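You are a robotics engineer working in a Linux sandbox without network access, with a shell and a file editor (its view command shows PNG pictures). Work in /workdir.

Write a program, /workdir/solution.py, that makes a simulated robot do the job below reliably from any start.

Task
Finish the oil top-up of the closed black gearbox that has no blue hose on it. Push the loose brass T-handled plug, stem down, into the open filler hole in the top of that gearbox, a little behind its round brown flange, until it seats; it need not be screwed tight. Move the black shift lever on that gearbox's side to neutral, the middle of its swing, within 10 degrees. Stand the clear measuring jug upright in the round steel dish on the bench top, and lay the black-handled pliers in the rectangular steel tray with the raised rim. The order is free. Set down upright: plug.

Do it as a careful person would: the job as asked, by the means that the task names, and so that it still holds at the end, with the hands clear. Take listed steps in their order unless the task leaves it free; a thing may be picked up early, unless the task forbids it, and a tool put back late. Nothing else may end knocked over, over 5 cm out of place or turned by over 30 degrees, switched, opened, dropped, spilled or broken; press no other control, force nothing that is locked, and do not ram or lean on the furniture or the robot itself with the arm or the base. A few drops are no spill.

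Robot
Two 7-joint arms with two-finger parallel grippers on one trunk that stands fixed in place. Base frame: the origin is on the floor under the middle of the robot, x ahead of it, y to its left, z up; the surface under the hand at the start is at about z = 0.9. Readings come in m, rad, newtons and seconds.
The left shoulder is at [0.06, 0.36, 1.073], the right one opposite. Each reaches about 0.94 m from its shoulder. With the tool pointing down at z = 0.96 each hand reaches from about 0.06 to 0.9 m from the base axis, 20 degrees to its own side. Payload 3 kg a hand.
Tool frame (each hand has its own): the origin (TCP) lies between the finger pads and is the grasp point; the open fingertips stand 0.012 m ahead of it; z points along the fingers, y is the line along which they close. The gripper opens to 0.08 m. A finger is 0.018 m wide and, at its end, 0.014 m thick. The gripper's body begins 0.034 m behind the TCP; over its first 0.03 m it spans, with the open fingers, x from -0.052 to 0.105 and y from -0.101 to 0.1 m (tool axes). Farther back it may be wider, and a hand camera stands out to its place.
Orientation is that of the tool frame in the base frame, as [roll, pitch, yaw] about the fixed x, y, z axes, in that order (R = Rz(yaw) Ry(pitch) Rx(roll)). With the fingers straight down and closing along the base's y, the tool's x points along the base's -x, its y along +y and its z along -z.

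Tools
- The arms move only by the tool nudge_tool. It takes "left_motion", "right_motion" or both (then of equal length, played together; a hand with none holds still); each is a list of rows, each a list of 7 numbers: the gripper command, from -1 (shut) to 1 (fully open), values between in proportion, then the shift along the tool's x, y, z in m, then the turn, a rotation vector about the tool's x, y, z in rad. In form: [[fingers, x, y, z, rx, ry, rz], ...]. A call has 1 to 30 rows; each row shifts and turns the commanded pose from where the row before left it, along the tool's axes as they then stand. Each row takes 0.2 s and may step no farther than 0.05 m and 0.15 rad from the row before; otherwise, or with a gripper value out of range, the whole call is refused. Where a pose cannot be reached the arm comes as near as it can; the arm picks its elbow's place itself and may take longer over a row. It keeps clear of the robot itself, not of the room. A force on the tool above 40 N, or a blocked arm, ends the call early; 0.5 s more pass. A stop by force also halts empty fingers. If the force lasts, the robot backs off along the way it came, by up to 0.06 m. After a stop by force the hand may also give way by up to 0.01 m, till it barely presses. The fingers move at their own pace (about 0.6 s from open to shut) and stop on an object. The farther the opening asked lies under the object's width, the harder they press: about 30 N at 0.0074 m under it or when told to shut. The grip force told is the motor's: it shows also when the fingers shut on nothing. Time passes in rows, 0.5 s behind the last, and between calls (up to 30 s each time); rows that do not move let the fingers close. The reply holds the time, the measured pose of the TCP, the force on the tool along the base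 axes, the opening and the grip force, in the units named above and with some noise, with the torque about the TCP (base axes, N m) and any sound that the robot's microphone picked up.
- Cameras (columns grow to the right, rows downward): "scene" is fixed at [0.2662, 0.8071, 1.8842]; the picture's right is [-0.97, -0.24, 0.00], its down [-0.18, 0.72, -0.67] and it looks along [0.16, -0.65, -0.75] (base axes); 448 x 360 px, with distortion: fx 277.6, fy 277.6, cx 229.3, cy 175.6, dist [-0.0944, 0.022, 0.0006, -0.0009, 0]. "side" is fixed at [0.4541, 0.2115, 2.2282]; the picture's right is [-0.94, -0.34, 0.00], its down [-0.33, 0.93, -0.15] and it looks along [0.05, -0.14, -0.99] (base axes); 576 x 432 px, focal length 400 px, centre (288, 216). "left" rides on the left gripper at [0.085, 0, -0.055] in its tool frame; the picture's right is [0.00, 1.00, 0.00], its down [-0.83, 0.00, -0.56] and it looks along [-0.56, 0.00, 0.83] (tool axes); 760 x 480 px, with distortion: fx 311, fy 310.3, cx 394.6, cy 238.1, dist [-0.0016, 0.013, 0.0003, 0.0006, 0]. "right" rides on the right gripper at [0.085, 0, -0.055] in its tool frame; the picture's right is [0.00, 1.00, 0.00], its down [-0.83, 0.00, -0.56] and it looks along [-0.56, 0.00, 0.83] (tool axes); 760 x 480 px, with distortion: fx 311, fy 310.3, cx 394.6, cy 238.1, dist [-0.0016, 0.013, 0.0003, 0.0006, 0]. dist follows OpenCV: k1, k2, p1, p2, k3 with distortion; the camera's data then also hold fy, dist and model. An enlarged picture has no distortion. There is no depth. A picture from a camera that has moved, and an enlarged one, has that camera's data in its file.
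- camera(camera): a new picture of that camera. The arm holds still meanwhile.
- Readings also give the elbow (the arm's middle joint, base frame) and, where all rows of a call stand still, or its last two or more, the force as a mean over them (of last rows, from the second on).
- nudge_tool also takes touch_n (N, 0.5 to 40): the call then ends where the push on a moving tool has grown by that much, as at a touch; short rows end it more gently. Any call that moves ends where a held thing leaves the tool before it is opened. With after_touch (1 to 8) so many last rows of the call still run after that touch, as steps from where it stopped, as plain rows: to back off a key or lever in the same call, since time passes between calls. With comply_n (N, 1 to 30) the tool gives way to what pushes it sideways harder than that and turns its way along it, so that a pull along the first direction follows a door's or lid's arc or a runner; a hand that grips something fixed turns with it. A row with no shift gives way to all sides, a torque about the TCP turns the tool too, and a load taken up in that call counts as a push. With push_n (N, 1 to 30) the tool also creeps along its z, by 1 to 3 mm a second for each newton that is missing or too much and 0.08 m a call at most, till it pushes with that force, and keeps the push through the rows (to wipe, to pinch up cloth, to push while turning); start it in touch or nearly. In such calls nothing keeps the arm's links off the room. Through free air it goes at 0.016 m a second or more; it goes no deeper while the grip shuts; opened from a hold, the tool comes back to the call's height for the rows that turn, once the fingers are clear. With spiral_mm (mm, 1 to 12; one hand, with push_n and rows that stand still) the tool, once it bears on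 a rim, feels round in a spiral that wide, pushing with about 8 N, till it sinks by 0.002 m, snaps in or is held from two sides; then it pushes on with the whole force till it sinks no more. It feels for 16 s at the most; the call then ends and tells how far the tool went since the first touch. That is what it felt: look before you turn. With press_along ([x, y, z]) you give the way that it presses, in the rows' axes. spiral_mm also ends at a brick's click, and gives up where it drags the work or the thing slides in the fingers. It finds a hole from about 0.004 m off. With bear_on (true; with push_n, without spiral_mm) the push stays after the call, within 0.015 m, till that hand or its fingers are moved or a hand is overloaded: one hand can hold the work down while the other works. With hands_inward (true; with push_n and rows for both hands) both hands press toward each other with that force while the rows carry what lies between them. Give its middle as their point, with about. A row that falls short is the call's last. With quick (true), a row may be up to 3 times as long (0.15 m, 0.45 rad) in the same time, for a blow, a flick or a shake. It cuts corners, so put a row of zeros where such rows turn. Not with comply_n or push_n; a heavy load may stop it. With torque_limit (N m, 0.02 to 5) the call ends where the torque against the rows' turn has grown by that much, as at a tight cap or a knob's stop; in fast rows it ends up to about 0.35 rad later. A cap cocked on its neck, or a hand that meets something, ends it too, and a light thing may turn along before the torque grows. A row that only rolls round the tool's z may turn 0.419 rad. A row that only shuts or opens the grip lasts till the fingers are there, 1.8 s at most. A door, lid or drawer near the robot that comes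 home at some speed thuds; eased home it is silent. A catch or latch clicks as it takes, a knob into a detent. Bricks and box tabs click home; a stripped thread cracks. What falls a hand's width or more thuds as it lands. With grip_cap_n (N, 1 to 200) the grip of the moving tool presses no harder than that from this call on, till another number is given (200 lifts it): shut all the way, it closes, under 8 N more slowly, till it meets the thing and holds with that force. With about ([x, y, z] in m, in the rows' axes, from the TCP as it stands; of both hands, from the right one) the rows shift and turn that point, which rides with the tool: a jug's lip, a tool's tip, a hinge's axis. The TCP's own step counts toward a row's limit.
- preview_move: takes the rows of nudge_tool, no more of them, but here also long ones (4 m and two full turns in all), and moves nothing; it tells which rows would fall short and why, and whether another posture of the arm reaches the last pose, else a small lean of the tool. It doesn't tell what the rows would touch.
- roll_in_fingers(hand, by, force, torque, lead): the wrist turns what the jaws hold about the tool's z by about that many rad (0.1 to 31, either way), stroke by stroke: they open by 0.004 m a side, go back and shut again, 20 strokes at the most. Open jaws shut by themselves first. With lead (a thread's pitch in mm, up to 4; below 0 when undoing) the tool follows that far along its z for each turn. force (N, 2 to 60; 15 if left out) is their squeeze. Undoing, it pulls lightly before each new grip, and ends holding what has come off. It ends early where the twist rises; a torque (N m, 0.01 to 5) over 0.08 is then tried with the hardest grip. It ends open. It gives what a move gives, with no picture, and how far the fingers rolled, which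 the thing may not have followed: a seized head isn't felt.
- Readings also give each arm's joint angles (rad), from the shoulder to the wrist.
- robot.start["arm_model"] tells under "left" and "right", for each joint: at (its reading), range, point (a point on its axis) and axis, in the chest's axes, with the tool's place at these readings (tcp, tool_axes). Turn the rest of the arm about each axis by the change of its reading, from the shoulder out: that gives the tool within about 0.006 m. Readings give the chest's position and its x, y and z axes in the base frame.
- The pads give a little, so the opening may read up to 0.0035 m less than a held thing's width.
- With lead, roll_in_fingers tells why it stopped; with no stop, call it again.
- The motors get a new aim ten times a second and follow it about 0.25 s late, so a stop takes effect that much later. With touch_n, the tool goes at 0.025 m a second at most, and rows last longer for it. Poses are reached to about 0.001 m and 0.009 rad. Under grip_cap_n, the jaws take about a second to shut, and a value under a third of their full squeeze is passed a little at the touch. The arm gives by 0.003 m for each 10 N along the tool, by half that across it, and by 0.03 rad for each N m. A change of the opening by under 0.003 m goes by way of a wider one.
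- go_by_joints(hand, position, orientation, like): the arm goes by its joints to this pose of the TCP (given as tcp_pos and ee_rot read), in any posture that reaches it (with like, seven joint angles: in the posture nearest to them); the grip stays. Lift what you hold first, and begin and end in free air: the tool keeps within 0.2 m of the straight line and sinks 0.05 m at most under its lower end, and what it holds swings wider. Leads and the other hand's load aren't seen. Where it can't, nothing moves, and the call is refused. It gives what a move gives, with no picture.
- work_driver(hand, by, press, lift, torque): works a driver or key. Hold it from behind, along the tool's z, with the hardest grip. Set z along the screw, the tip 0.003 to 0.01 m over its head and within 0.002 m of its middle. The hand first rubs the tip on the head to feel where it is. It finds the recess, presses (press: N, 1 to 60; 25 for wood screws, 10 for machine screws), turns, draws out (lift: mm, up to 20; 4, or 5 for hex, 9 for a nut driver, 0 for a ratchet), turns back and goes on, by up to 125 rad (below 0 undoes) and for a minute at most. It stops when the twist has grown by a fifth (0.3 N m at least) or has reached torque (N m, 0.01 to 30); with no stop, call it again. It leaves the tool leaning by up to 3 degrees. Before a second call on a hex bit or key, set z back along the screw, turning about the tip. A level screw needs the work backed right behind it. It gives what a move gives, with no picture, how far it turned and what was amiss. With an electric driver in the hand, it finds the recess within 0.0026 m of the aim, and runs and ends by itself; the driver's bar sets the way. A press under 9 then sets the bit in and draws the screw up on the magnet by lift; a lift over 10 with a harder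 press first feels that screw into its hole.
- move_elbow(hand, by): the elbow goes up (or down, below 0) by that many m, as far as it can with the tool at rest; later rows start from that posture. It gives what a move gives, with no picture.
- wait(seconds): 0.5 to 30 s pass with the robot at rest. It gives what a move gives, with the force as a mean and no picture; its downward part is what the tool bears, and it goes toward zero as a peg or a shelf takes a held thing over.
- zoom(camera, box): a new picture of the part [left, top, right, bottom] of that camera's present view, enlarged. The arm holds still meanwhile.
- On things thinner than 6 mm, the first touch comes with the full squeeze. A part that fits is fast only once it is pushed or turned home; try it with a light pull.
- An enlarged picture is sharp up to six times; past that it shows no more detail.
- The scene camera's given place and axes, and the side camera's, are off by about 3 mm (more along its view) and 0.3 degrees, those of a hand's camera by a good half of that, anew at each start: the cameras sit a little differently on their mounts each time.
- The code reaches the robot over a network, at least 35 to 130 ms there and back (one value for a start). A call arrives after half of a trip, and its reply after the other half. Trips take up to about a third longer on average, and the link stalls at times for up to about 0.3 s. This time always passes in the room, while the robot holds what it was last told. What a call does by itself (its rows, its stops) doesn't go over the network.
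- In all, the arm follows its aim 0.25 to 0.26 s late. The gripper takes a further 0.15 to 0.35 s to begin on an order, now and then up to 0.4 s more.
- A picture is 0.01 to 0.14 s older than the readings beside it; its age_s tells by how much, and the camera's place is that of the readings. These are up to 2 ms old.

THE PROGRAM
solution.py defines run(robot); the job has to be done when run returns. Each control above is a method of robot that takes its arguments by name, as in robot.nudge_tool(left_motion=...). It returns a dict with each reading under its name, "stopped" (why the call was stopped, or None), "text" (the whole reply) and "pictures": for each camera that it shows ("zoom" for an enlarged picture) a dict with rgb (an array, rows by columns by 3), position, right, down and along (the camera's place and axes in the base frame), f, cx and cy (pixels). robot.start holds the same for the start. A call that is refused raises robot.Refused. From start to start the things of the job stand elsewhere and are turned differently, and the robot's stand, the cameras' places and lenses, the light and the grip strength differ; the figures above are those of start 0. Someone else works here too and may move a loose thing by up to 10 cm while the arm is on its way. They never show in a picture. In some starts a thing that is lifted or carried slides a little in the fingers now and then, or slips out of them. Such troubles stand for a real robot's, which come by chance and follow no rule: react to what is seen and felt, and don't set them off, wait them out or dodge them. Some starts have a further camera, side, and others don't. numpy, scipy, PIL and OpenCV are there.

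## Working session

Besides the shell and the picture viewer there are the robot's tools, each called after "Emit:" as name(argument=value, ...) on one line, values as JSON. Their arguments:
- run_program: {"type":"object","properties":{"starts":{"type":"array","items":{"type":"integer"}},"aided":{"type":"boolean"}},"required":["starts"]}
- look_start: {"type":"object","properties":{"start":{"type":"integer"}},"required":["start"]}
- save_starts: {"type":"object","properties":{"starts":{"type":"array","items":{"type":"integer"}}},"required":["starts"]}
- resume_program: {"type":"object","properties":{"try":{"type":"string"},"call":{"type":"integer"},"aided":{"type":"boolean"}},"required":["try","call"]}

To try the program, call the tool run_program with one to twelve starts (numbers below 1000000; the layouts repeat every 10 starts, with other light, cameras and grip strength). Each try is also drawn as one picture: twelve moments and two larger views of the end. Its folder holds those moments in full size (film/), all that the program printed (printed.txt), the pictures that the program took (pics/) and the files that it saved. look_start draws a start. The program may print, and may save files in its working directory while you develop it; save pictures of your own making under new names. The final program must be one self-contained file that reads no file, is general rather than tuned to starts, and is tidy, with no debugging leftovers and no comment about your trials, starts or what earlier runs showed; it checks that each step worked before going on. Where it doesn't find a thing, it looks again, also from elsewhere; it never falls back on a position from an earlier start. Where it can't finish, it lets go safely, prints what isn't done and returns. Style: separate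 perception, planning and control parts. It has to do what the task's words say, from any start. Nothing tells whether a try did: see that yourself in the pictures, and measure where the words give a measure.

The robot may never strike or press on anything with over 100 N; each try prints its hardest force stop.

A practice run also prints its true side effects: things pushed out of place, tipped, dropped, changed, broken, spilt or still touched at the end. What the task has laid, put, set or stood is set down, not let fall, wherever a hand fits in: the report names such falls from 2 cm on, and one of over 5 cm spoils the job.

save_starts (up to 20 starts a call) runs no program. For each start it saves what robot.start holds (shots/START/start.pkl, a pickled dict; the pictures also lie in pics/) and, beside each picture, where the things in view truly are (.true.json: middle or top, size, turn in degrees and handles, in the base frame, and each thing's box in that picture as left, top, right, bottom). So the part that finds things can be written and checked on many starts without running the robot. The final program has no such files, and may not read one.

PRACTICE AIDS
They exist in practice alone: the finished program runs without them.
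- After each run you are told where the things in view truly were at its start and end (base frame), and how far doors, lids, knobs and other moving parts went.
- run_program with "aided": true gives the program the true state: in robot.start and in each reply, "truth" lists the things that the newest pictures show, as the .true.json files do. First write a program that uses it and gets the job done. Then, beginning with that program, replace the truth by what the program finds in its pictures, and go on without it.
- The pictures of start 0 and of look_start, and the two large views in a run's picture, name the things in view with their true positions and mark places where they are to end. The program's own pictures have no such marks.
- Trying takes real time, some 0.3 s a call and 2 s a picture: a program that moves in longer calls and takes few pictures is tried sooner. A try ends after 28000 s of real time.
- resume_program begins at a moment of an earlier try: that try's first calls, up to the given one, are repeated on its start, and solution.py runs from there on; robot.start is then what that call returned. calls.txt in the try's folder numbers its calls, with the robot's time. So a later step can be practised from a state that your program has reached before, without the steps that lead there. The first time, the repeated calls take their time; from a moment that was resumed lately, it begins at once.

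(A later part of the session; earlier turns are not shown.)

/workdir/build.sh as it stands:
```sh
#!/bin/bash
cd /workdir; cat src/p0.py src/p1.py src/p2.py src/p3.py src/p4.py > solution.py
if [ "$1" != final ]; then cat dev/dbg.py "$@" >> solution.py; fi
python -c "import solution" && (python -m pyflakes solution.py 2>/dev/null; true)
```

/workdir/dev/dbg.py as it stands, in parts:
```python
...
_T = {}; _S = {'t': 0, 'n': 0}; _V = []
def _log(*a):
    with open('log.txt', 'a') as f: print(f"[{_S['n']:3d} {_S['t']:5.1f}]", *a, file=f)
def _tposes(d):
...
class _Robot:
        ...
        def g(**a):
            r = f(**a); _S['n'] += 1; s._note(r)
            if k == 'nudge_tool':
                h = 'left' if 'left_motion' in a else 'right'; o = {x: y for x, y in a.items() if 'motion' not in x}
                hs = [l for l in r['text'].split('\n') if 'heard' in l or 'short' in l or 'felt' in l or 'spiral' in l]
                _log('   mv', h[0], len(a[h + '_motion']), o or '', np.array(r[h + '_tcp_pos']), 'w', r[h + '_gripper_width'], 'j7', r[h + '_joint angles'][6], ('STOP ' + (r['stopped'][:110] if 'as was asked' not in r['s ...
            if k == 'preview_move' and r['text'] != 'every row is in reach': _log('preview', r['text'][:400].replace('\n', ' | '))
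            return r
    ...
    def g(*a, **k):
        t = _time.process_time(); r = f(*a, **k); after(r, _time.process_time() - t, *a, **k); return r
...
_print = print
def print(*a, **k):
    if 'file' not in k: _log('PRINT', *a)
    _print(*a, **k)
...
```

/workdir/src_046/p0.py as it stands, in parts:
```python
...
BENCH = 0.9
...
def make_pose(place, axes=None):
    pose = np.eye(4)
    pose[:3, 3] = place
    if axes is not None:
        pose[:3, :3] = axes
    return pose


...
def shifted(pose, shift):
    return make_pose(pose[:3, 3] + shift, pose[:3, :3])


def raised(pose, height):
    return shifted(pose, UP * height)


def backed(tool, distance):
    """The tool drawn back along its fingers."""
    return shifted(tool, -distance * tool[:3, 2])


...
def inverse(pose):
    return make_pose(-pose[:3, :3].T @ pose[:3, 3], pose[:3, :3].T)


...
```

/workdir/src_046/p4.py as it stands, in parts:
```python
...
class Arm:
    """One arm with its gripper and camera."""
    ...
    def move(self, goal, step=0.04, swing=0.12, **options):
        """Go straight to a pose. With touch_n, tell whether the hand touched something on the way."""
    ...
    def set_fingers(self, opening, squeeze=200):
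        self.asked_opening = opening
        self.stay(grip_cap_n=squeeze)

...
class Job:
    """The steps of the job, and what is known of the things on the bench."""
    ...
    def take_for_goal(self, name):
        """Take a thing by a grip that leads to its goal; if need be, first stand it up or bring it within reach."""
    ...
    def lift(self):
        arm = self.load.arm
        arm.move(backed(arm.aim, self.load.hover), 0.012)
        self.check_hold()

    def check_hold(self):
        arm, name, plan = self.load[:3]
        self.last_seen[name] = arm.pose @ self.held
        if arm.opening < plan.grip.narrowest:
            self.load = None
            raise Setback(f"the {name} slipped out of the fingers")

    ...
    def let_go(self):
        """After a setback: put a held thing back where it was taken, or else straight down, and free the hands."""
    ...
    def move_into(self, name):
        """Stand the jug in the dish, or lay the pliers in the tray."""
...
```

```bash
cd /workdir && cat > solution.py <<'E'
def run(robot):
    s = robot.start
    print(s.get('text'))
    for k in range(8):
        r = robot.camera(camera='right' if k % 2 == 0 else 'scene')
        t = [x for x in r.get('truth') or [] if 'jug' in x['name']]
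        print(r.get('t'), [{k: x[k] for k in ('centre', 'yaw', 'tilt', 'foot_top_z') if k in x} for x in t])
    robot.wait(seconds=2)
    r = robot.camera(camera='scene'); print([x for x in r.get('truth') or [] if 'jug' in x['name']])
E
```

```text
(no output)
```

Emit:
resume_program(try="046_start147", call=52, aided=true)

```text
start 147: the program ran to its end; ended at 76 s after 10 calls; force stops 0; side effects: oil jug tipped; oil jug is still touched; picture: runs/047_start147/film.png
truly, at the start (base frame, m): oil filler plug middle [0.44, 0.0, 0.918], turned -90.0 degrees; bolted gearbox middle [0.686, -0.12, 1.065], turned 90.0 degrees; bolted shift lever middle [0.615, -0.218, 1.171], turned to 31.9 degrees (shut -32.0, open 32.0); measuring jug middle [0.444, -0.181, 0.972], turned -77.0 degrees; parts dish top [0.651, -0.411, 0.914], turned 127.0 degrees; circlip pliers middle [0.572, 0.219, 0.905], turned -90.0 degrees; drying tray top [0.383, 0.43, 0.901], turned 116.0 degrees; bolted output coupling middle [0.52, -0.14, 1.112], turned to 0.0 degrees (shut 0.0, open 360.0); bolt shank middle [0.7, -0.27, 1.148], slid to 0.0 (shut 0.0, open 0.063); inner mounting bolt middle [0.7, -0.307, 1.148], turned to 0.0 degrees (shut 0.0, open 14283.0)
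truly, at the end (base frame, m): oil filler plug middle [0.44, 0.0, 0.918], turned -90.0 degrees; bolted gearbox middle [0.686, -0.12, 1.065], turned 90.0 degrees; bolted shift lever middle [0.611, -0.218, 1.172], turned to -0.1 degrees (shut -32.0, open 32.0); measuring jug middle [0.21, -0.126, 0.803], turned -97.0 degrees; parts dish top [0.651, -0.411, 0.914], turned 127.0 degrees; circlip pliers middle [0.572, 0.219, 0.905], turned -90.0 degrees; drying tray top [0.383, 0.43, 0.901], turned 116.0 degrees; bolted output coupling middle [0.52, -0.14, 1.112], turned to 0.0 degrees (shut 0.0, open 360.0); bolt shank middle [0.7, -0.27, 1.148], slid to 0.0 (shut 0.0, open 0.063); inner mounting bolt middle [0.7, -0.307, 1.148], turned to 0.0 degrees (shut 0.0, open 14283.0); spanners drawer middle [0.459, -0.3, 0.74], slid to 0.0 (shut 0.0, open 0.4); steel parts dish middle [0.651, -0.411, 0.921], turned 127.0 degrees; drying tray middle [0.383, 0.43, 0.909], turned 116.0 degrees; bolt shank middle [0.7, 0.056, 1.149], slid to 0.0 (shut 0.0, open 0.042); steel tongs middle [0.415, -0.636, 0.908], turned -90.0 degrees; outer mounting bolt middle [0.7, 0.083, 1.149], turned to 0.0 degrees (shut 0.0, open 9474.0)
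truly, parts that move: bolted shift lever turns from -32 (shut) to 32 (open) degrees: 31.9 at the start, -0.5 to 31.9 on the way, -0.1 at the end; bolted output coupling turns from 0 (shut) to 360 (open) degrees: 0 at the start, 0 to 0 on the way, 0 at the end; bolt shank slides from 0 (shut) to 63 (open) mm: 0 at the start, 0 to 0 on the way, 0 at the end; inner mounting bolt turns from 0 (shut) to 14283 (open) degrees: 0 at the start, 0 to 0 on the way, 0 at the end; bolt shank slides from 0 (shut) to 42 (open) mm: 0 at the start, 0 to 0 on the way, 0 at the end; outer mounting bolt turns from 0 (shut) to 9474 (open) degrees: 0 at the start, 0 to 0 on the way, 0 at the end; bolted input shaft turns from 0 (shut) to 360 (open) degrees: 0 at the start, 0 to 0 on the way, 0 at the end; spanners drawer slides from 0 (shut) to 400 (open) mm: 0 at the start, 0 to 0 on the way, 0 at the end
t: 72.2
left_tcp_pos: [0.4193, 0.4606, 1.3316]
left_ee_rot: [-3.14, -0.098, 3.138]
left_ft_force: [0.9, 0.7, -0.3]
left_wrist_torque: [-0.01, 0.09, -0.02]
left_gripper_width: 0.0799
left_grasp_force: 0.0
left_joint angles: [0.56, -0.543, -0.534, 1.808, -0.269, 1.901, 0.024]
left_elbow: [-0.0044, 0.4508, 1.3793]
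right_tcp_pos: [0.3796, -0.2245, 1.0917]
right_ee_rot: [-3.069, 0.007, -1.47]
right_ft_force: [0.9, 0.6, -1.0]
right_wrist_torque: [0.0, 0.08, 0.02]
right_gripper_width: 0.0
right_grasp_force: 20.8
right_joint angles: [0.382, -0.703, 0.024, 2.679, 0.0, 1.094, -1.271]
right_elbow: [-0.0722, -0.4109, 1.3681]
right joints allow a turn about the tool's z of: [4.363, -3.316]
chest position: [0.0003, 0.0003, 1.0731]
chest axes: [[1.0, 0.0, -0.0004], [0.0, 1.0, -0.0002], [0.0004, 0.0002, 1.0]]
heard: thud
stopped in row 4 (right hand): the held thing left the tool; the commanded pose is now the measured one
None [{'centre': [0.21, -0.126, 0.803], 'yaw': -97.0, 'tilt': 167, 'foot_top_z': [0.717, 0.889]}]
None [{'centre': [0.21, -0.126, 0.803], 'yaw': -97.0, 'tilt': 167, 'foot_top_z': [0.716, 0.889]}]
None [{'centre': [0.21, -0.126, 0.803], 'yaw': -97.0, 'tilt': 167, 'foot_top_z': [0.717, 0.889]}]
None [{'centre': [0.21, -0.126, 0.803], 'yaw': -97.0, 'tilt': 167, 'foot_top_z': [0.717, 0.889]}]
None [{'centre': [0.21, -0.126, 0.803], 'yaw': -97.0, 'tilt': 167, 'foot_top_z': [0.717, 0.889]}]
None [{'centre': [0.21, -0.126, 0.803], 'yaw': -97.0, 'tilt': 167, 'foot_top_z': [0.717, 0.889]}]
None [{'centre': [0.21, -0.126, 0.803], 'yaw': -97.0, 'tilt': 167, 'foot_top_z': [0.717, 0.889]}]
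None [{'centre': [0.21, -0.126, 0.803], 'yaw': -97.0, 'tilt': 167, 'foot_top_z': [0.717, 0.889]}]
[{'name': 'measuring jug', 'centre': [0.21, -0.126, 0.803], 'size': [0.173, 0.12, 0.145], 'yaw': -97.0, 'tilt': 167, 'foot_top_z': [0.717, 0.889], 'handles': [[0.198, -0.205, 0.798]]}]
```

```bash
cd /workdir && cat > dev/slip.py <<'E'
# dev: jug only, world from the truth; tell where the jug ends after a slip
_C = dict(squeeze=200)
_fg = firm_grips
def firm_grips(name):
    return [g._replace(squeeze=_C['squeeze']) if name == 'jug' else g for g in _fg(name)]
def run(robot):
    try:
        R = _Robot(robot); job = Job(R)
        job.world.update({k: v for k, v in _tposes(_T).items() if k != 'filler'})
        job.search = lambda names: None
        try: job.move_into('jug'); msg = 'ok'
        except Setback as e: msg = str(e)[:60]
        a = job.arms['right']; R.wait(seconds=1.5); R.camera(camera='scene'); R.camera(camera='right'); t = _T['measuring jug']
        print('RES', msg, '| tcp', a.pose[:3, 3].round(3), 'to jug', None if job.held is None else (a.pose[:3, :3] @ job.held[:3, 3]).round(3), '| jug', t['centre'], 'tilt', t['tilt'])
    except Exception: _log(_tb.format_exc()); _print(_tb.format_exc()[-600:])
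E
./build.sh dev/slip.py
```

```text
(no output)
```

Emit:
run_program(starts=[115,126,147,167], aided=true)

```text
start 115: the program ran to its end; ended at 34 s after 25 calls; force stops 0; side effects: none; picture: runs/048_start115/film.png
truly, at the start (base frame, m): oil filler plug middle [0.44, 0.2, 0.918], turned -90.0 degrees; bolted gearbox middle [0.686, 0.08, 1.065], turned 90.0 degrees; bolted shift lever middle [0.615, -0.017, 1.171], turned to 31.9 degrees (shut -32.0, open 32.0); measuring jug middle [0.44, -0.122, 0.972], turned 98.0 degrees; parts dish top [0.665, -0.194, 0.914], turned -163.0 degrees; circlip pliers middle [0.571, 0.419, 0.905], turned -90.0 degrees; drying tray top [0.41, 0.505, 0.901], turned 96.0 degrees; inner mounting bolt middle [0.7, -0.107, 1.148], turned to 0.0 degrees (shut 0.0, open 14283.0); bolted output coupling middle [0.52, 0.06, 1.112], turned to 0.0 degrees (shut 0.0, open 360.0); bolt shank middle [0.7, -0.07, 1.148], slid to 0.0 (shut 0.0, open 0.063); outer mounting bolt middle [0.7, 0.283, 1.149], turned to 0.0 degrees (shut 0.0, open 9474.0); bolt shank middle [0.7, 0.257, 1.149], slid to 0.0 (shut 0.0, open 0.042)
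truly, at the end (base frame, m): oil filler plug middle [0.44, 0.2, 0.918], turned -90.0 degrees; bolted gearbox middle [0.686, 0.08, 1.065], turned 90.0 degrees; bolted shift lever middle [0.615, -0.017, 1.171], turned to 31.9 degrees (shut -32.0, open 32.0); measuring jug middle [0.654, -0.183, 0.986], turned 135.0 degrees; parts dish top [0.665, -0.194, 0.914], turned -163.0 degrees; circlip pliers middle [0.571, 0.419, 0.905], turned -90.0 degrees; drying tray top [0.41, 0.505, 0.901], turned 96.0 degrees; inner mounting bolt middle [0.7, -0.107, 1.148], turned to 0.0 degrees (shut 0.0, open 14283.0); bolt shank middle [0.7, -0.07, 1.148], slid to 0.0 (shut 0.0, open 0.063); steel parts dish middle [0.665, -0.194, 0.921], turned -163.0 degrees; bolted output coupling middle [0.52, 0.06, 1.112], turned to 0.0 degrees (shut 0.0, open 360.0); steel tongs middle [0.416, -0.436, 0.908], turned -90.0 degrees; bolted input shaft middle [0.846, 0.06, 1.112], turned to 0.0 degrees (shut 0.0, open 360.0); outer mounting bolt middle [0.7, 0.283, 1.149], turned to 0.0 degrees (shut 0.0, open 9474.0); bolt shank middle [0.7, 0.257, 1.149], slid to 0.0 (shut 0.0, open 0.042); heater dial middle [0.505, -0.568, 0.936], turned to 0.0 degrees (shut 0.0, open 90.0)
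truly, parts that move: bolted shift lever turns from -32 (shut) to 32 (open) degrees: 31.9 at the start, 31.9 to 31.9 on the way, 31.9 at the end; inner mounting bolt turns from 0 (shut) to 14283 (open) degrees: 0 at the start, 0 to 0 on the way, 0 at the end; bolted output coupling turns from 0 (shut) to 360 (open) degrees: 0 at the start, 0 to 0 on the way, 0 at the end; bolt shank slides from 0 (shut) to 63 (open) mm: 0 at the start, 0 to 0 on the way, 0 at the end; outer mounting bolt turns from 0 (shut) to 9474 (open) degrees: 0 at the start, 0 to 0 on the way, 0 at the end; bolt shank slides from 0 (shut) to 42 (open) mm: 0 at the start, 0 to 0 on the way, 0 at the end; pliers handle turns from 0 (shut) to 14 (open) degrees: -0 at the start, -0 to -0 on the way, -0 at the end; spanners drawer slides from 0 (shut) to 400 (open) mm: 0 at the start, 0 to 0 on the way, 0 at the end
RES ok | tcp [ 0.615 -0.238  1.146] to jug [ 0.044  0.039 -0.122] | jug [0.654, -0.183, 0.986] tilt 0

start 126: the program ran to its end; ended at 18 s after 13 calls; force stops 0; side effects: none; picture: runs/048_start126/film.png
truly, at the start (base frame, m): oil filler plug middle [0.39, 0.15, 0.918], turned -90.0 degrees; bolted gearbox middle [0.636, 0.03, 1.065], turned 90.0 degrees; bolted shift lever middle [0.565, -0.068, 1.171], turned to 31.9 degrees (shut -32.0, open 32.0); measuring jug middle [0.338, -0.207, 0.972], turned -91.0 degrees; parts dish top [0.53, -0.348, 0.914], turned 157.0 degrees; circlip pliers middle [0.522, 0.369, 0.905], turned -90.0 degrees; drying tray top [0.345, 0.454, 0.901], turned 89.0 degrees; bolted output coupling middle [0.47, 0.01, 1.112], turned to 0.0 degrees (shut 0.0, open 360.0); bolt shank middle [0.65, -0.12, 1.148], slid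 to 0.0 (shut 0.0, open 0.063); inner mounting bolt middle [0.65, -0.157, 1.148], turned to 0.0 degrees (shut 0.0, open 14283.0); bolt shank middle [0.65, 0.207, 1.149], slid to 0.0 (shut 0.0, open 0.042); outer mounting bolt middle [0.65, 0.233, 1.149], turned to 0.0 degrees (shut 0.0, open 9474.0)
truly, at the end (base frame, m): oil filler plug middle [0.39, 0.15, 0.918], turned -90.0 degrees; bolted gearbox middle [0.636, 0.03, 1.065], turned 90.0 degrees; bolted shift lever middle [0.565, -0.068, 1.171], turned to 31.9 degrees (shut -32.0, open 32.0); measuring jug middle [0.333, -0.208, 0.972], turned -96.0 degrees; parts dish top [0.53, -0.348, 0.914], turned 157.0 degrees; circlip pliers middle [0.522, 0.369, 0.905], turned -90.0 degrees; drying tray top [0.345, 0.454, 0.901], turned 89.0 degrees; bolted output coupling middle [0.47, 0.01, 1.112], turned to 0.0 degrees (shut 0.0, open 360.0); steel parts dish middle [0.53, -0.348, 0.921], turned 157.0 degrees; steel tongs middle [0.365, -0.486, 0.908], turned -90.0 degrees; outer mounting bolt middle [0.65, 0.233, 1.149], turned to 0.0 degrees (shut 0.0, open 9474.0); inner mounting bolt middle [0.65, -0.157, 1.148], turned to 0.0 degrees (shut 0.0, open 14283.0); bolt shank middle [0.65, 0.207, 1.149], slid to 0.0 (shut 0.0, open 0.042); bolt shank middle [0.65, -0.12, 1.148], slid to 0.0 (shut 0.0, open 0.063); clutch spring middle [0.8, 0.387, 1.195], turned -82.0 degrees; drying tray middle [0.345, 0.454, 0.909], turned 89.0 degrees
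truly, parts that move: bolted shift lever turns from -32 (shut) to 32 (open) degrees: 31.9 at the start, 31.9 to 31.9 on the way, 31.9 at the end; bolted output coupling turns from 0 (shut) to 360 (open) degrees: 0 at the start, 0 to 0 on the way, 0 at the end; bolt shank slides from 0 (shut) to 63 (open) mm: 0 at the start, 0 to 0 on the way, 0 at the end; inner mounting bolt turns from 0 (shut) to 14283 (open) degrees: 0 at the start, 0 to 0 on the way, 0 at the end; bolt shank slides from 0 (shut) to 42 (open) mm: 0 at the start, 0 to 0 on the way, 0 at the end; outer mounting bolt turns from 0 (shut) to 9474 (open) degrees: 0 at the start, 0 to 0 on the way, 0 at the end; spanners drawer slides from 0 (shut) to 400 (open) mm: 0 at the start, 0 to 0 on the way, 0 at the end
RES the jug slipped out of the fingers | tcp [ 0.276 -0.198  1.076] to jug [ 0.058  0.006 -0.122] | jug [0.333, -0.208, 0.972] tilt 0

start 147: the program ran to its end; ended at 35 s after 25 calls; force stops 0; side effects: none; picture: runs/048_start147/film.png
truly, at the start (base frame, m): oil filler plug middle [0.44, 0.0, 0.918], turned -90.0 degrees; bolted gearbox middle [0.686, -0.12, 1.065], turned 90.0 degrees; bolted shift lever middle [0.615, -0.218, 1.171], turned to 31.9 degrees (shut -32.0, open 32.0); measuring jug middle [0.444, -0.181, 0.972], turned -77.0 degrees; parts dish top [0.651, -0.411, 0.914], turned 127.0 degrees; circlip pliers middle [0.572, 0.219, 0.905], turned -90.0 degrees; drying tray top [0.383, 0.43, 0.901], turned 116.0 degrees; bolted output coupling middle [0.52, -0.14, 1.112], turned to 0.0 degrees (shut 0.0, open 360.0); bolt shank middle [0.7, -0.27, 1.148], slid to 0.0 (shut 0.0, open 0.063); inner mounting bolt middle [0.7, -0.307, 1.148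], turned to 0.0 degrees (shut 0.0, open 14283.0)
truly, at the end (base frame, m): oil filler plug middle [0.44, 0.0, 0.918], turned -90.0 degrees; bolted gearbox middle [0.686, -0.12, 1.065], turned 90.0 degrees; bolted shift lever middle [0.615, -0.218, 1.171], turned to 31.9 degrees (shut -32.0, open 32.0); measuring jug middle [0.639, -0.419, 0.986], turned -141.0 degrees; parts dish top [0.651, -0.411, 0.914], turned 127.0 degrees; circlip pliers middle [0.572, 0.219, 0.905], turned -90.0 degrees; drying tray top [0.383, 0.43, 0.901], turned 116.0 degrees; inner mounting bolt middle [0.7, -0.307, 1.148], turned to 0.0 degrees (shut 0.0, open 14283.0); bolt shank middle [0.7, -0.27, 1.148], slid to 0.0 (shut 0.0, open 0.063); bolted output coupling middle [0.52, -0.14, 1.112], turned to 0.0 degrees (shut 0.0, open 360.0); steel parts dish middle [0.651, -0.411, 0.921], turned 127.0 degrees; bolted input shaft middle [0.846, -0.14, 1.112], turned to 0.0 degrees (shut 0.0, open 360.0); steel tongs middle [0.415, -0.636, 0.908], turned -90.0 degrees; drying tray middle [0.383, 0.43, 0.909], turned 116.0 degrees; bolt shank middle [0.7, 0.056, 1.149], slid to 0.0 (shut 0.0, open 0.042); spanners drawer middle [0.459, -0.3, 0.74], slid to 0.0 (shut 0.0, open 0.4)
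truly, parts that move: bolted shift lever turns from -32 (shut) to 32 (open) degrees: 31.9 at the start, 31.9 to 31.9 on the way, 31.9 at the end; bolted output coupling turns from 0 (shut) to 360 (open) degrees: 0 at the start, 0 to 0 on the way, 0 at the end; bolt shank slides from 0 (shut) to 63 (open) mm: 0 at the start, 0 to 0 on the way, 0 at the end; inner mounting bolt turns from 0 (shut) to 14283 (open) degrees: 0 at the start, 0 to 0 on the way, 0 at the end; bolt shank slides from 0 (shut) to 42 (open) mm: 0 at the start, 0 to 0 on the way, 0 at the end; spanners drawer slides from 0 (shut) to 400 (open) mm: 0 at the start, 0 to 0 on the way, 0 at the end; outer mounting bolt turns from 0 (shut) to 9474 (open) degrees: 0 at the start, 0 to 0 on the way, 0 at the end; bolted input shaft turns from 0 (shut) to 360 (open) degrees: 0 at the start, 0 to 0 on the way, 0 at the end
RES ok | tcp [ 0.6   -0.365  1.148] to jug [ 0.045 -0.037 -0.123] | jug [0.639, -0.419, 0.986] tilt 0

start 167: the program ran to its end; ended at 36 s after 25 calls; force stops 0; side effects: none; picture: runs/048_start167/film.png
truly, at the start (base frame, m): oil filler plug middle [0.44, 0.0, 0.918], turned -90.0 degrees; bolted gearbox middle [0.686, -0.12, 1.065], turned 90.0 degrees; bolted shift lever middle [0.615, -0.217, 1.171], turned to 31.9 degrees (shut -32.0, open 32.0); measuring jug middle [0.444, -0.181, 0.972], turned -77.0 degrees; parts dish top [0.651, -0.411, 0.914], turned 127.0 degrees; circlip pliers middle [0.571, 0.219, 0.905], turned -90.0 degrees; drying tray top [0.383, 0.43, 0.901], turned 116.0 degrees; bolted output coupling middle [0.52, -0.14, 1.112], turned to 0.0 degrees (shut 0.0, open 360.0); outer mounting bolt middle [0.7, 0.083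, 1.149], turned to 0.0 degrees (shut 0.0, open 9474.0); bolt shank middle [0.7, 0.057, 1.149], slid to 0.0 (shut 0.0, open 0.042)
truly, at the end (base frame, m): oil filler plug middle [0.44, 0.0, 0.918], turned -90.0 degrees; bolted gearbox middle [0.686, -0.12, 1.065], turned 90.0 degrees; bolted shift lever middle [0.615, -0.217, 1.171], turned to 31.9 degrees (shut -32.0, open 32.0); measuring jug middle [0.642, -0.42, 0.986], turned -142.0 degrees; parts dish top [0.651, -0.411, 0.914], turned 127.0 degrees; circlip pliers middle [0.571, 0.219, 0.905], turned -90.0 degrees; drying tray top [0.383, 0.43, 0.901], turned 116.0 degrees; inner mounting bolt middle [0.7, -0.307, 1.148], turned to 0.0 degrees (shut 0.0, open 14283.0); bolt shank middle [0.7, -0.27, 1.148], slid to 0.0 (shut 0.0, open 0.063); bolted output coupling middle [0.52, -0.14, 1.112], turned to 0.0 degrees (shut 0.0, open 360.0); steel parts dish middle [0.651, -0.411, 0.921], turned 127.0 degrees; bolted input shaft middle [0.846, -0.14, 1.112], turned to 0.0 degrees (shut 0.0, open 360.0); steel tongs middle [0.416, -0.636, 0.908], turned -90.0 degrees; drying tray middle [0.383, 0.43, 0.909], turned 116.0 degrees; bolt shank middle [0.7, 0.057, 1.149], slid to 0.0 (shut 0.0, open 0.042); spanners drawer middle [0.46, -0.3, 0.74], slid to 0.0 (shut 0.0, open 0.4)
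truly, parts that move: bolted shift lever turns from -32 (shut) to 32 (open) degrees: 31.9 at the start, 31.9 to 31.9 on the way, 31.9 at the end; bolted output coupling turns from 0 (shut) to 360 (open) degrees: 0 at the start, 0 to 0 on the way, 0 at the end; outer mounting bolt turns from 0 (shut) to 9474 (open) degrees: 0 at the start, 0 to 0 on the way, 0 at the end; bolt shank slides from 0 (shut) to 42 (open) mm: 0 at the start, 0 to 0 on the way, 0 at the end; bolt shank slides from 0 (shut) to 63 (open) mm: 0 at the start, 0 to 0 on the way, 0 at the end; inner mounting bolt turns from 0 (shut) to 14283 (open) degrees: 0 at the start, 0 to 0 on the way, 0 at the end; spanners drawer slides from 0 (shut) to 400 (open) mm: 0 at the start, 0 to 0 on the way, 0 at the end; bolted input shaft turns from 0 (shut) to 360 (open) degrees: 0 at the start, 0 to 0 on the way, 0 at the end
RES ok | tcp [ 0.601 -0.369  1.154] to jug [ 0.044 -0.038 -0.123] | jug [0.642, -0.42, 0.986] tilt 0
```

```bash
cd /workdir && cat > dev/replay.py <<'E'
# dev: from the moment before the fingers close on the jug: close, lift, carry
_C = dict(squeeze=200, up=0.069, deeper=0.0)
def run(robot):
    try:
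        R = _Robot(robot); a = Arm(R, 'right'); a.asked_opening = 0.05
        try:
            if _C['deeper']: a.move(backed(a.aim, -_C['deeper']), 0.01)
            a.set_fingers(0, _C['squeeze']); a.move(backed(a.aim, min(_C['up'], 0.055)), 0.012)
            if _C['up'] > 0.055: a.move(raised(a.aim, _C['up'] - 0.055), 0.022)
            a.move(shifted(a.aim, [0.0, -0.2, 0]), 0.022); msg = 'held'
        except Setback as e: msg = str(e)[:60]
        r = R.wait(seconds=1.0); R.camera(camera='scene'); R.camera(camera='right'); t = _T['measuring jug']
        print('RES', _C, msg, r['t'], 'w', a.opening, '| tcp', a.pose[:3, 3].round(3), '| jug', t['centre'], 'tilt', t['tilt'])
    except Exception: _log(_tb.format_exc()); _print(_tb.format_exc()[-600:])
E
./build.sh dev/replay.py
```

```text
(no output)
```

Emit:
resume_program(try="046_start147", call=47, aided=true)

```text
start 147: the program ran to its end; ended at 75 s after 10 calls; force stops 0; side effects: oil jug tipped; picture: runs/049_start147/film.png
truly, at the start (base frame, m): oil filler plug middle [0.44, 0.0, 0.918], turned -90.0 degrees; bolted gearbox middle [0.686, -0.12, 1.065], turned 90.0 degrees; bolted shift lever middle [0.615, -0.218, 1.171], turned to 31.9 degrees (shut -32.0, open 32.0); measuring jug middle [0.444, -0.181, 0.972], turned -77.0 degrees; parts dish top [0.651, -0.411, 0.914], turned 127.0 degrees; circlip pliers middle [0.572, 0.219, 0.905], turned -90.0 degrees; drying tray top [0.383, 0.43, 0.901], turned 116.0 degrees; bolted output coupling middle [0.52, -0.14, 1.112], turned to 0.0 degrees (shut 0.0, open 360.0); bolt shank middle [0.7, -0.27, 1.148], slid to 0.0 (shut 0.0, open 0.063); inner mounting bolt middle [0.7, -0.307, 1.148], turned to 0.0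 degrees (shut 0.0, open 14283.0)
truly, at the end (base frame, m): oil filler plug middle [0.44, 0.0, 0.918], turned -90.0 degrees; bolted gearbox middle [0.686, -0.12, 1.065], turned 90.0 degrees; bolted shift lever middle [0.611, -0.218, 1.172], turned to -0.1 degrees (shut -32.0, open 32.0); measuring jug middle [0.309, -0.272, 0.948], turned -95.0 degrees; parts dish top [0.651, -0.411, 0.914], turned 127.0 degrees; circlip pliers middle [0.572, 0.219, 0.905], turned -90.0 degrees; drying tray top [0.383, 0.43, 0.901], turned 116.0 degrees; bolted output coupling middle [0.52, -0.14, 1.112], turned to 0.0 degrees (shut 0.0, open 360.0); inner mounting bolt middle [0.7, -0.307, 1.148], turned to 0.0 degrees (shut 0.0, open 14283.0); bolt shank middle [0.7, -0.27, 1.148], slid to 0.0 (shut 0.0, open 0.063); steel parts dish middle [0.651, -0.411, 0.921], turned 127.0 degrees; steel tongs middle [0.415, -0.636, 0.908], turned -90.0 degrees; drying tray middle [0.383, 0.43, 0.909], turned 116.0 degrees
truly, parts that move: bolted shift lever turns from -32 (shut) to 32 (open) degrees: 31.9 at the start, -0.5 to 31.9 on the way, -0.1 at the end; bolted output coupling turns from 0 (shut) to 360 (open) degrees: 0 at the start, 0 to 0 on the way, 0 at the end; bolt shank slides from 0 (shut) to 63 (open) mm: 0 at the start, 0 to 0 on the way, 0 at the end; inner mounting bolt turns from 0 (shut) to 14283 (open) degrees: 0 at the start, 0 to 0 on the way, 0 at the end; bolt shank slides from 0 (shut) to 42 (open) mm: 0 at the start, 0 to 0 on the way, 0 at the end; outer mounting bolt turns from 0 (shut) to 9474 (open) degrees: 0 at the start, 0 to 0 on the way, 0 at the end; bolted input shaft turns from 0 (shut) to 360 (open) degrees: 0 at the start, 0 to 0 on the way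, 0 at the end; spanners drawer slides from 0 (shut) to 400 (open) mm: 0 at the start, 0 to 0 on the way, 0 at the end
RES {'squeeze': 200, 'up': 0.069, 'deeper': 0.0} stopped in row 9 (right hand): the held thing left the tool; 75.2 w 0.0 | tcp [ 0.383 -0.325  1.091] | jug [0.309, -0.272, 0.948] tilt 86
```

```bash
cd /workdir && sed -i 's/^_C = .*/_C = dict(squeeze=9, up=0.069, deeper=0.0)/' dev/replay.py && ./build.sh dev/replay.py; cat runs/049_start147/log.txt | cut -c1-250
```

```text
[  1  69.1]    mv r 1 {'grip_cap_n': 200} [ 0.3872 -0.1869  1.0226] w 0.0032 j7 -1.396  
[  2  70.7]    mv r 5  [ 0.3827 -0.1876  1.0782] w 0.0031 j7 -1.395  
[  3  71.4]    mv r 1  [ 0.384  -0.1874  1.0913] w 0.0031 j7 -1.395  
[  4  73.6]    mv r 10  [ 0.3834 -0.3248  1.0912] w 0.0 j7 -1.649 STOP stopped in row 9 (right hand): the held thing left the tool; the commanded pose is now the measured one 
[  7  75.2] PRINT RES {'squeeze': 200, 'up': 0.069, 'deeper': 0.0} stopped in row 9 (right hand): the held thing left the tool; 75.2 w 0.0 | tcp [ 0.383 -0.325  1.091] | jug [0.309, -0.272, 0.948] tilt 86
```

Emit:
resume_program(try="046_start147", call=47, aided=true)

```text
start 147: the program ran to its end; ended at 79 s after 10 calls; force stops 0; side effects: oil jug is still touched; picture: runs/050_start147/film.png
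truly, at the start (base frame, m): oil filler plug middle [0.44, 0.0, 0.918], turned -90.0 degrees; bolted gearbox middle [0.686, -0.12, 1.065], turned 90.0 degrees; bolted shift lever middle [0.615, -0.218, 1.171], turned to 31.9 degrees (shut -32.0, open 32.0); measuring jug middle [0.444, -0.181, 0.972], turned -77.0 degrees; parts dish top [0.651, -0.411, 0.914], turned 127.0 degrees; circlip pliers middle [0.572, 0.219, 0.905], turned -90.0 degrees; drying tray top [0.383, 0.43, 0.901], turned 116.0 degrees; bolted output coupling middle [0.52, -0.14, 1.112], turned to 0.0 degrees (shut 0.0, open 360.0); bolt shank middle [0.7, -0.27, 1.148], slid to 0.0 (shut 0.0, open 0.063); inner mounting bolt middle [0.7, -0.307, 1.148], turned to 0.0 degrees (shut 0.0, open 14283.0)
truly, at the end (base frame, m): oil filler plug middle [0.44, 0.0, 0.918], turned -90.0 degrees; bolted gearbox middle [0.686, -0.12, 1.065], turned 90.0 degrees; bolted shift lever middle [0.611, -0.218, 1.172], turned to -0.1 degrees (shut -32.0, open 32.0); measuring jug middle [0.44, -0.388, 1.041], turned -82.0 degrees; parts dish top [0.651, -0.411, 0.914], turned 127.0 degrees; circlip pliers middle [0.572, 0.219, 0.905], turned -90.0 degrees; drying tray top [0.383, 0.43, 0.901], turned 116.0 degrees; bolted output coupling middle [0.52, -0.14, 1.112], turned to 0.0 degrees (shut 0.0, open 360.0); steel tongs middle [0.415, -0.636, 0.908], turned -90.0 degrees; steel parts dish middle [0.651, -0.411, 0.921], turned 127.0 degrees; inner mounting bolt middle [0.7, -0.307, 1.148], turned to 0.0 degrees (shut 0.0, open 14283.0); bolt shank middle [0.7, -0.27, 1.148], slid to 0.0 (shut 0.0, open 0.063); spanners drawer middle [0.459, -0.3, 0.74], slid to 0.0 (shut 0.0, open 0.4); heater dial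 middle [0.505, -0.768, 0.936], turned to 0.0 degrees (shut 0.0, open 90.0); drying tray middle [0.383, 0.43, 0.909], turned 116.0 degrees
truly, parts that move: bolted shift lever turns from -32 (shut) to 32 (open) degrees: 31.9 at the start, -0.1 to 31.9 on the way, -0.1 at the end; bolted output coupling turns from 0 (shut) to 360 (open) degrees: 0 at the start, 0 to 0 on the way, 0 at the end; bolt shank slides from 0 (shut) to 63 (open) mm: 0 at the start, 0 to 0 on the way, 0 at the end; inner mounting bolt turns from 0 (shut) to 14283 (open) degrees: 0 at the start, 0 to 0 on the way, 0 at the end; spanners drawer slides from 0 (shut) to 400 (open) mm: 0 at the start, 0 to 0 on the way, 0 at the end; bolt shank slides from 0 (shut) to 42 (open) mm: 0 at the start, 0 to 0 on the way, 0 at the end; outer mounting bolt turns from 0 (shut) to 9474 (open) degrees: 0 at the start, 0 to 0 on the way, 0 at the end; heater dial turns from 0 (shut) to 90 (open) degrees: 0 at the start, 0 to 0 on the way, 0 at the end
RES {'squeeze': 9, 'up': 0.069, 'deeper': 0.0} held 78.9 w 0.0032 | tcp [ 0.384 -0.389  1.092] | jug [0.44, -0.388, 1.041] tilt 0
```

```bash
cd /workdir && cat runs/050_start147/log.txt | cut -c1-200; cat > dev/tofro.py <<'E'
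# dev: carry the jug to and fro as in the job, and record how each slip ends
_C = dict(squeeze=[6, 6, 9, 9, 14, 200], legs=90, up=0.069)
_fg = firm_grips
def firm_grips(name):
    return [g._replace(squeeze=_C['now']) if name == 'jug' else g for g in _fg(name)]
def run(robot):
    try:
        R = _Robot(robot); job = Job(R); legs = 0
        job.search = lambda names: None
        for sq in _C['squeeze']:
            _C['now'] = sq
            job.world.update({k: v for k, v in _tposes(_T).items() if k != 'filler'})
            try:
                job.take_for_goal('jug'); a = job.load.arm; job.lift()
                A = _C.setdefault('A', a.aim @ job.held) @ inverse(job.held); A = make_pose([*A[:2, 3], job.load.origin[2, 3] + _C['up']], a.aim[:3, :3])
                A = shifted(A, [-0.03 * (A[0, 3] > 0.36), 0, 0]); B = shifted(A, [0.0, -0.16, 0])
                while legs < _C['legs']:
                    legs += 1; a.move(A if legs % 2 else B, 0.022, 0.1); job.check_hold()
                R.camera(camera='right'); print('RES', sq, 'held to the end', _T['measuring jug']['tilt'], _T['measuring jug']['foot_top_z']); job.let_go(); return
            except Setback as e: msg = str(e)[:30]
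            a = job.arms['right']; at = (a.pose @ job.held)[:3, 3]; side = (a.pose[:3, 3] - at)[:2]; side /= np.linalg.norm(side)
            job.let_go(); R.camera(camera='scene'); R.camera(camera='right'); t = _T['measuring jug']
            d = np.array(t['centre'][:2]) - at[:2]
            print('RES', sq, msg, 'leg', legs, 'h', round(at[2] - BENCH, 3), 'went', round(d @ side, 3), round(d[0] * side[1] - d[1] * side[0], 3), 'z', t['centre'][2], 'tilt', t['tilt'])
            if t['tilt'] > 10: return
            job.failed_grips.clear()
    except Exception: _log(_tb.format_exc()); _print(_tb.format_exc()[-600:])
E
./build.sh dev/tofro.py
```

```text
[  1  72.4]    mv r 1 {'grip_cap_n': 9} [ 0.3871 -0.1872  1.0225] w 0.0032 j7 -1.396  
[  2  74.0]    mv r 5  [ 0.383  -0.1868  1.0776] w 0.0032 j7 -1.393  
[  3  74.8]    mv r 1  [ 0.3842 -0.1867  1.0909] w 0.0032 j7 -1.395  
[  4  77.3]    mv r 10  [ 0.3839 -0.3887  1.0916] w 0.0032 j7 -1.775  
[  7  78.9] PRINT RES {'squeeze': 9, 'up': 0.069, 'deeper': 0.0} held 78.9 w 0.0032 | tcp [ 0.384 -0.389  1.092] | jug [0.44, -0.388, 1.041] tilt 0
```

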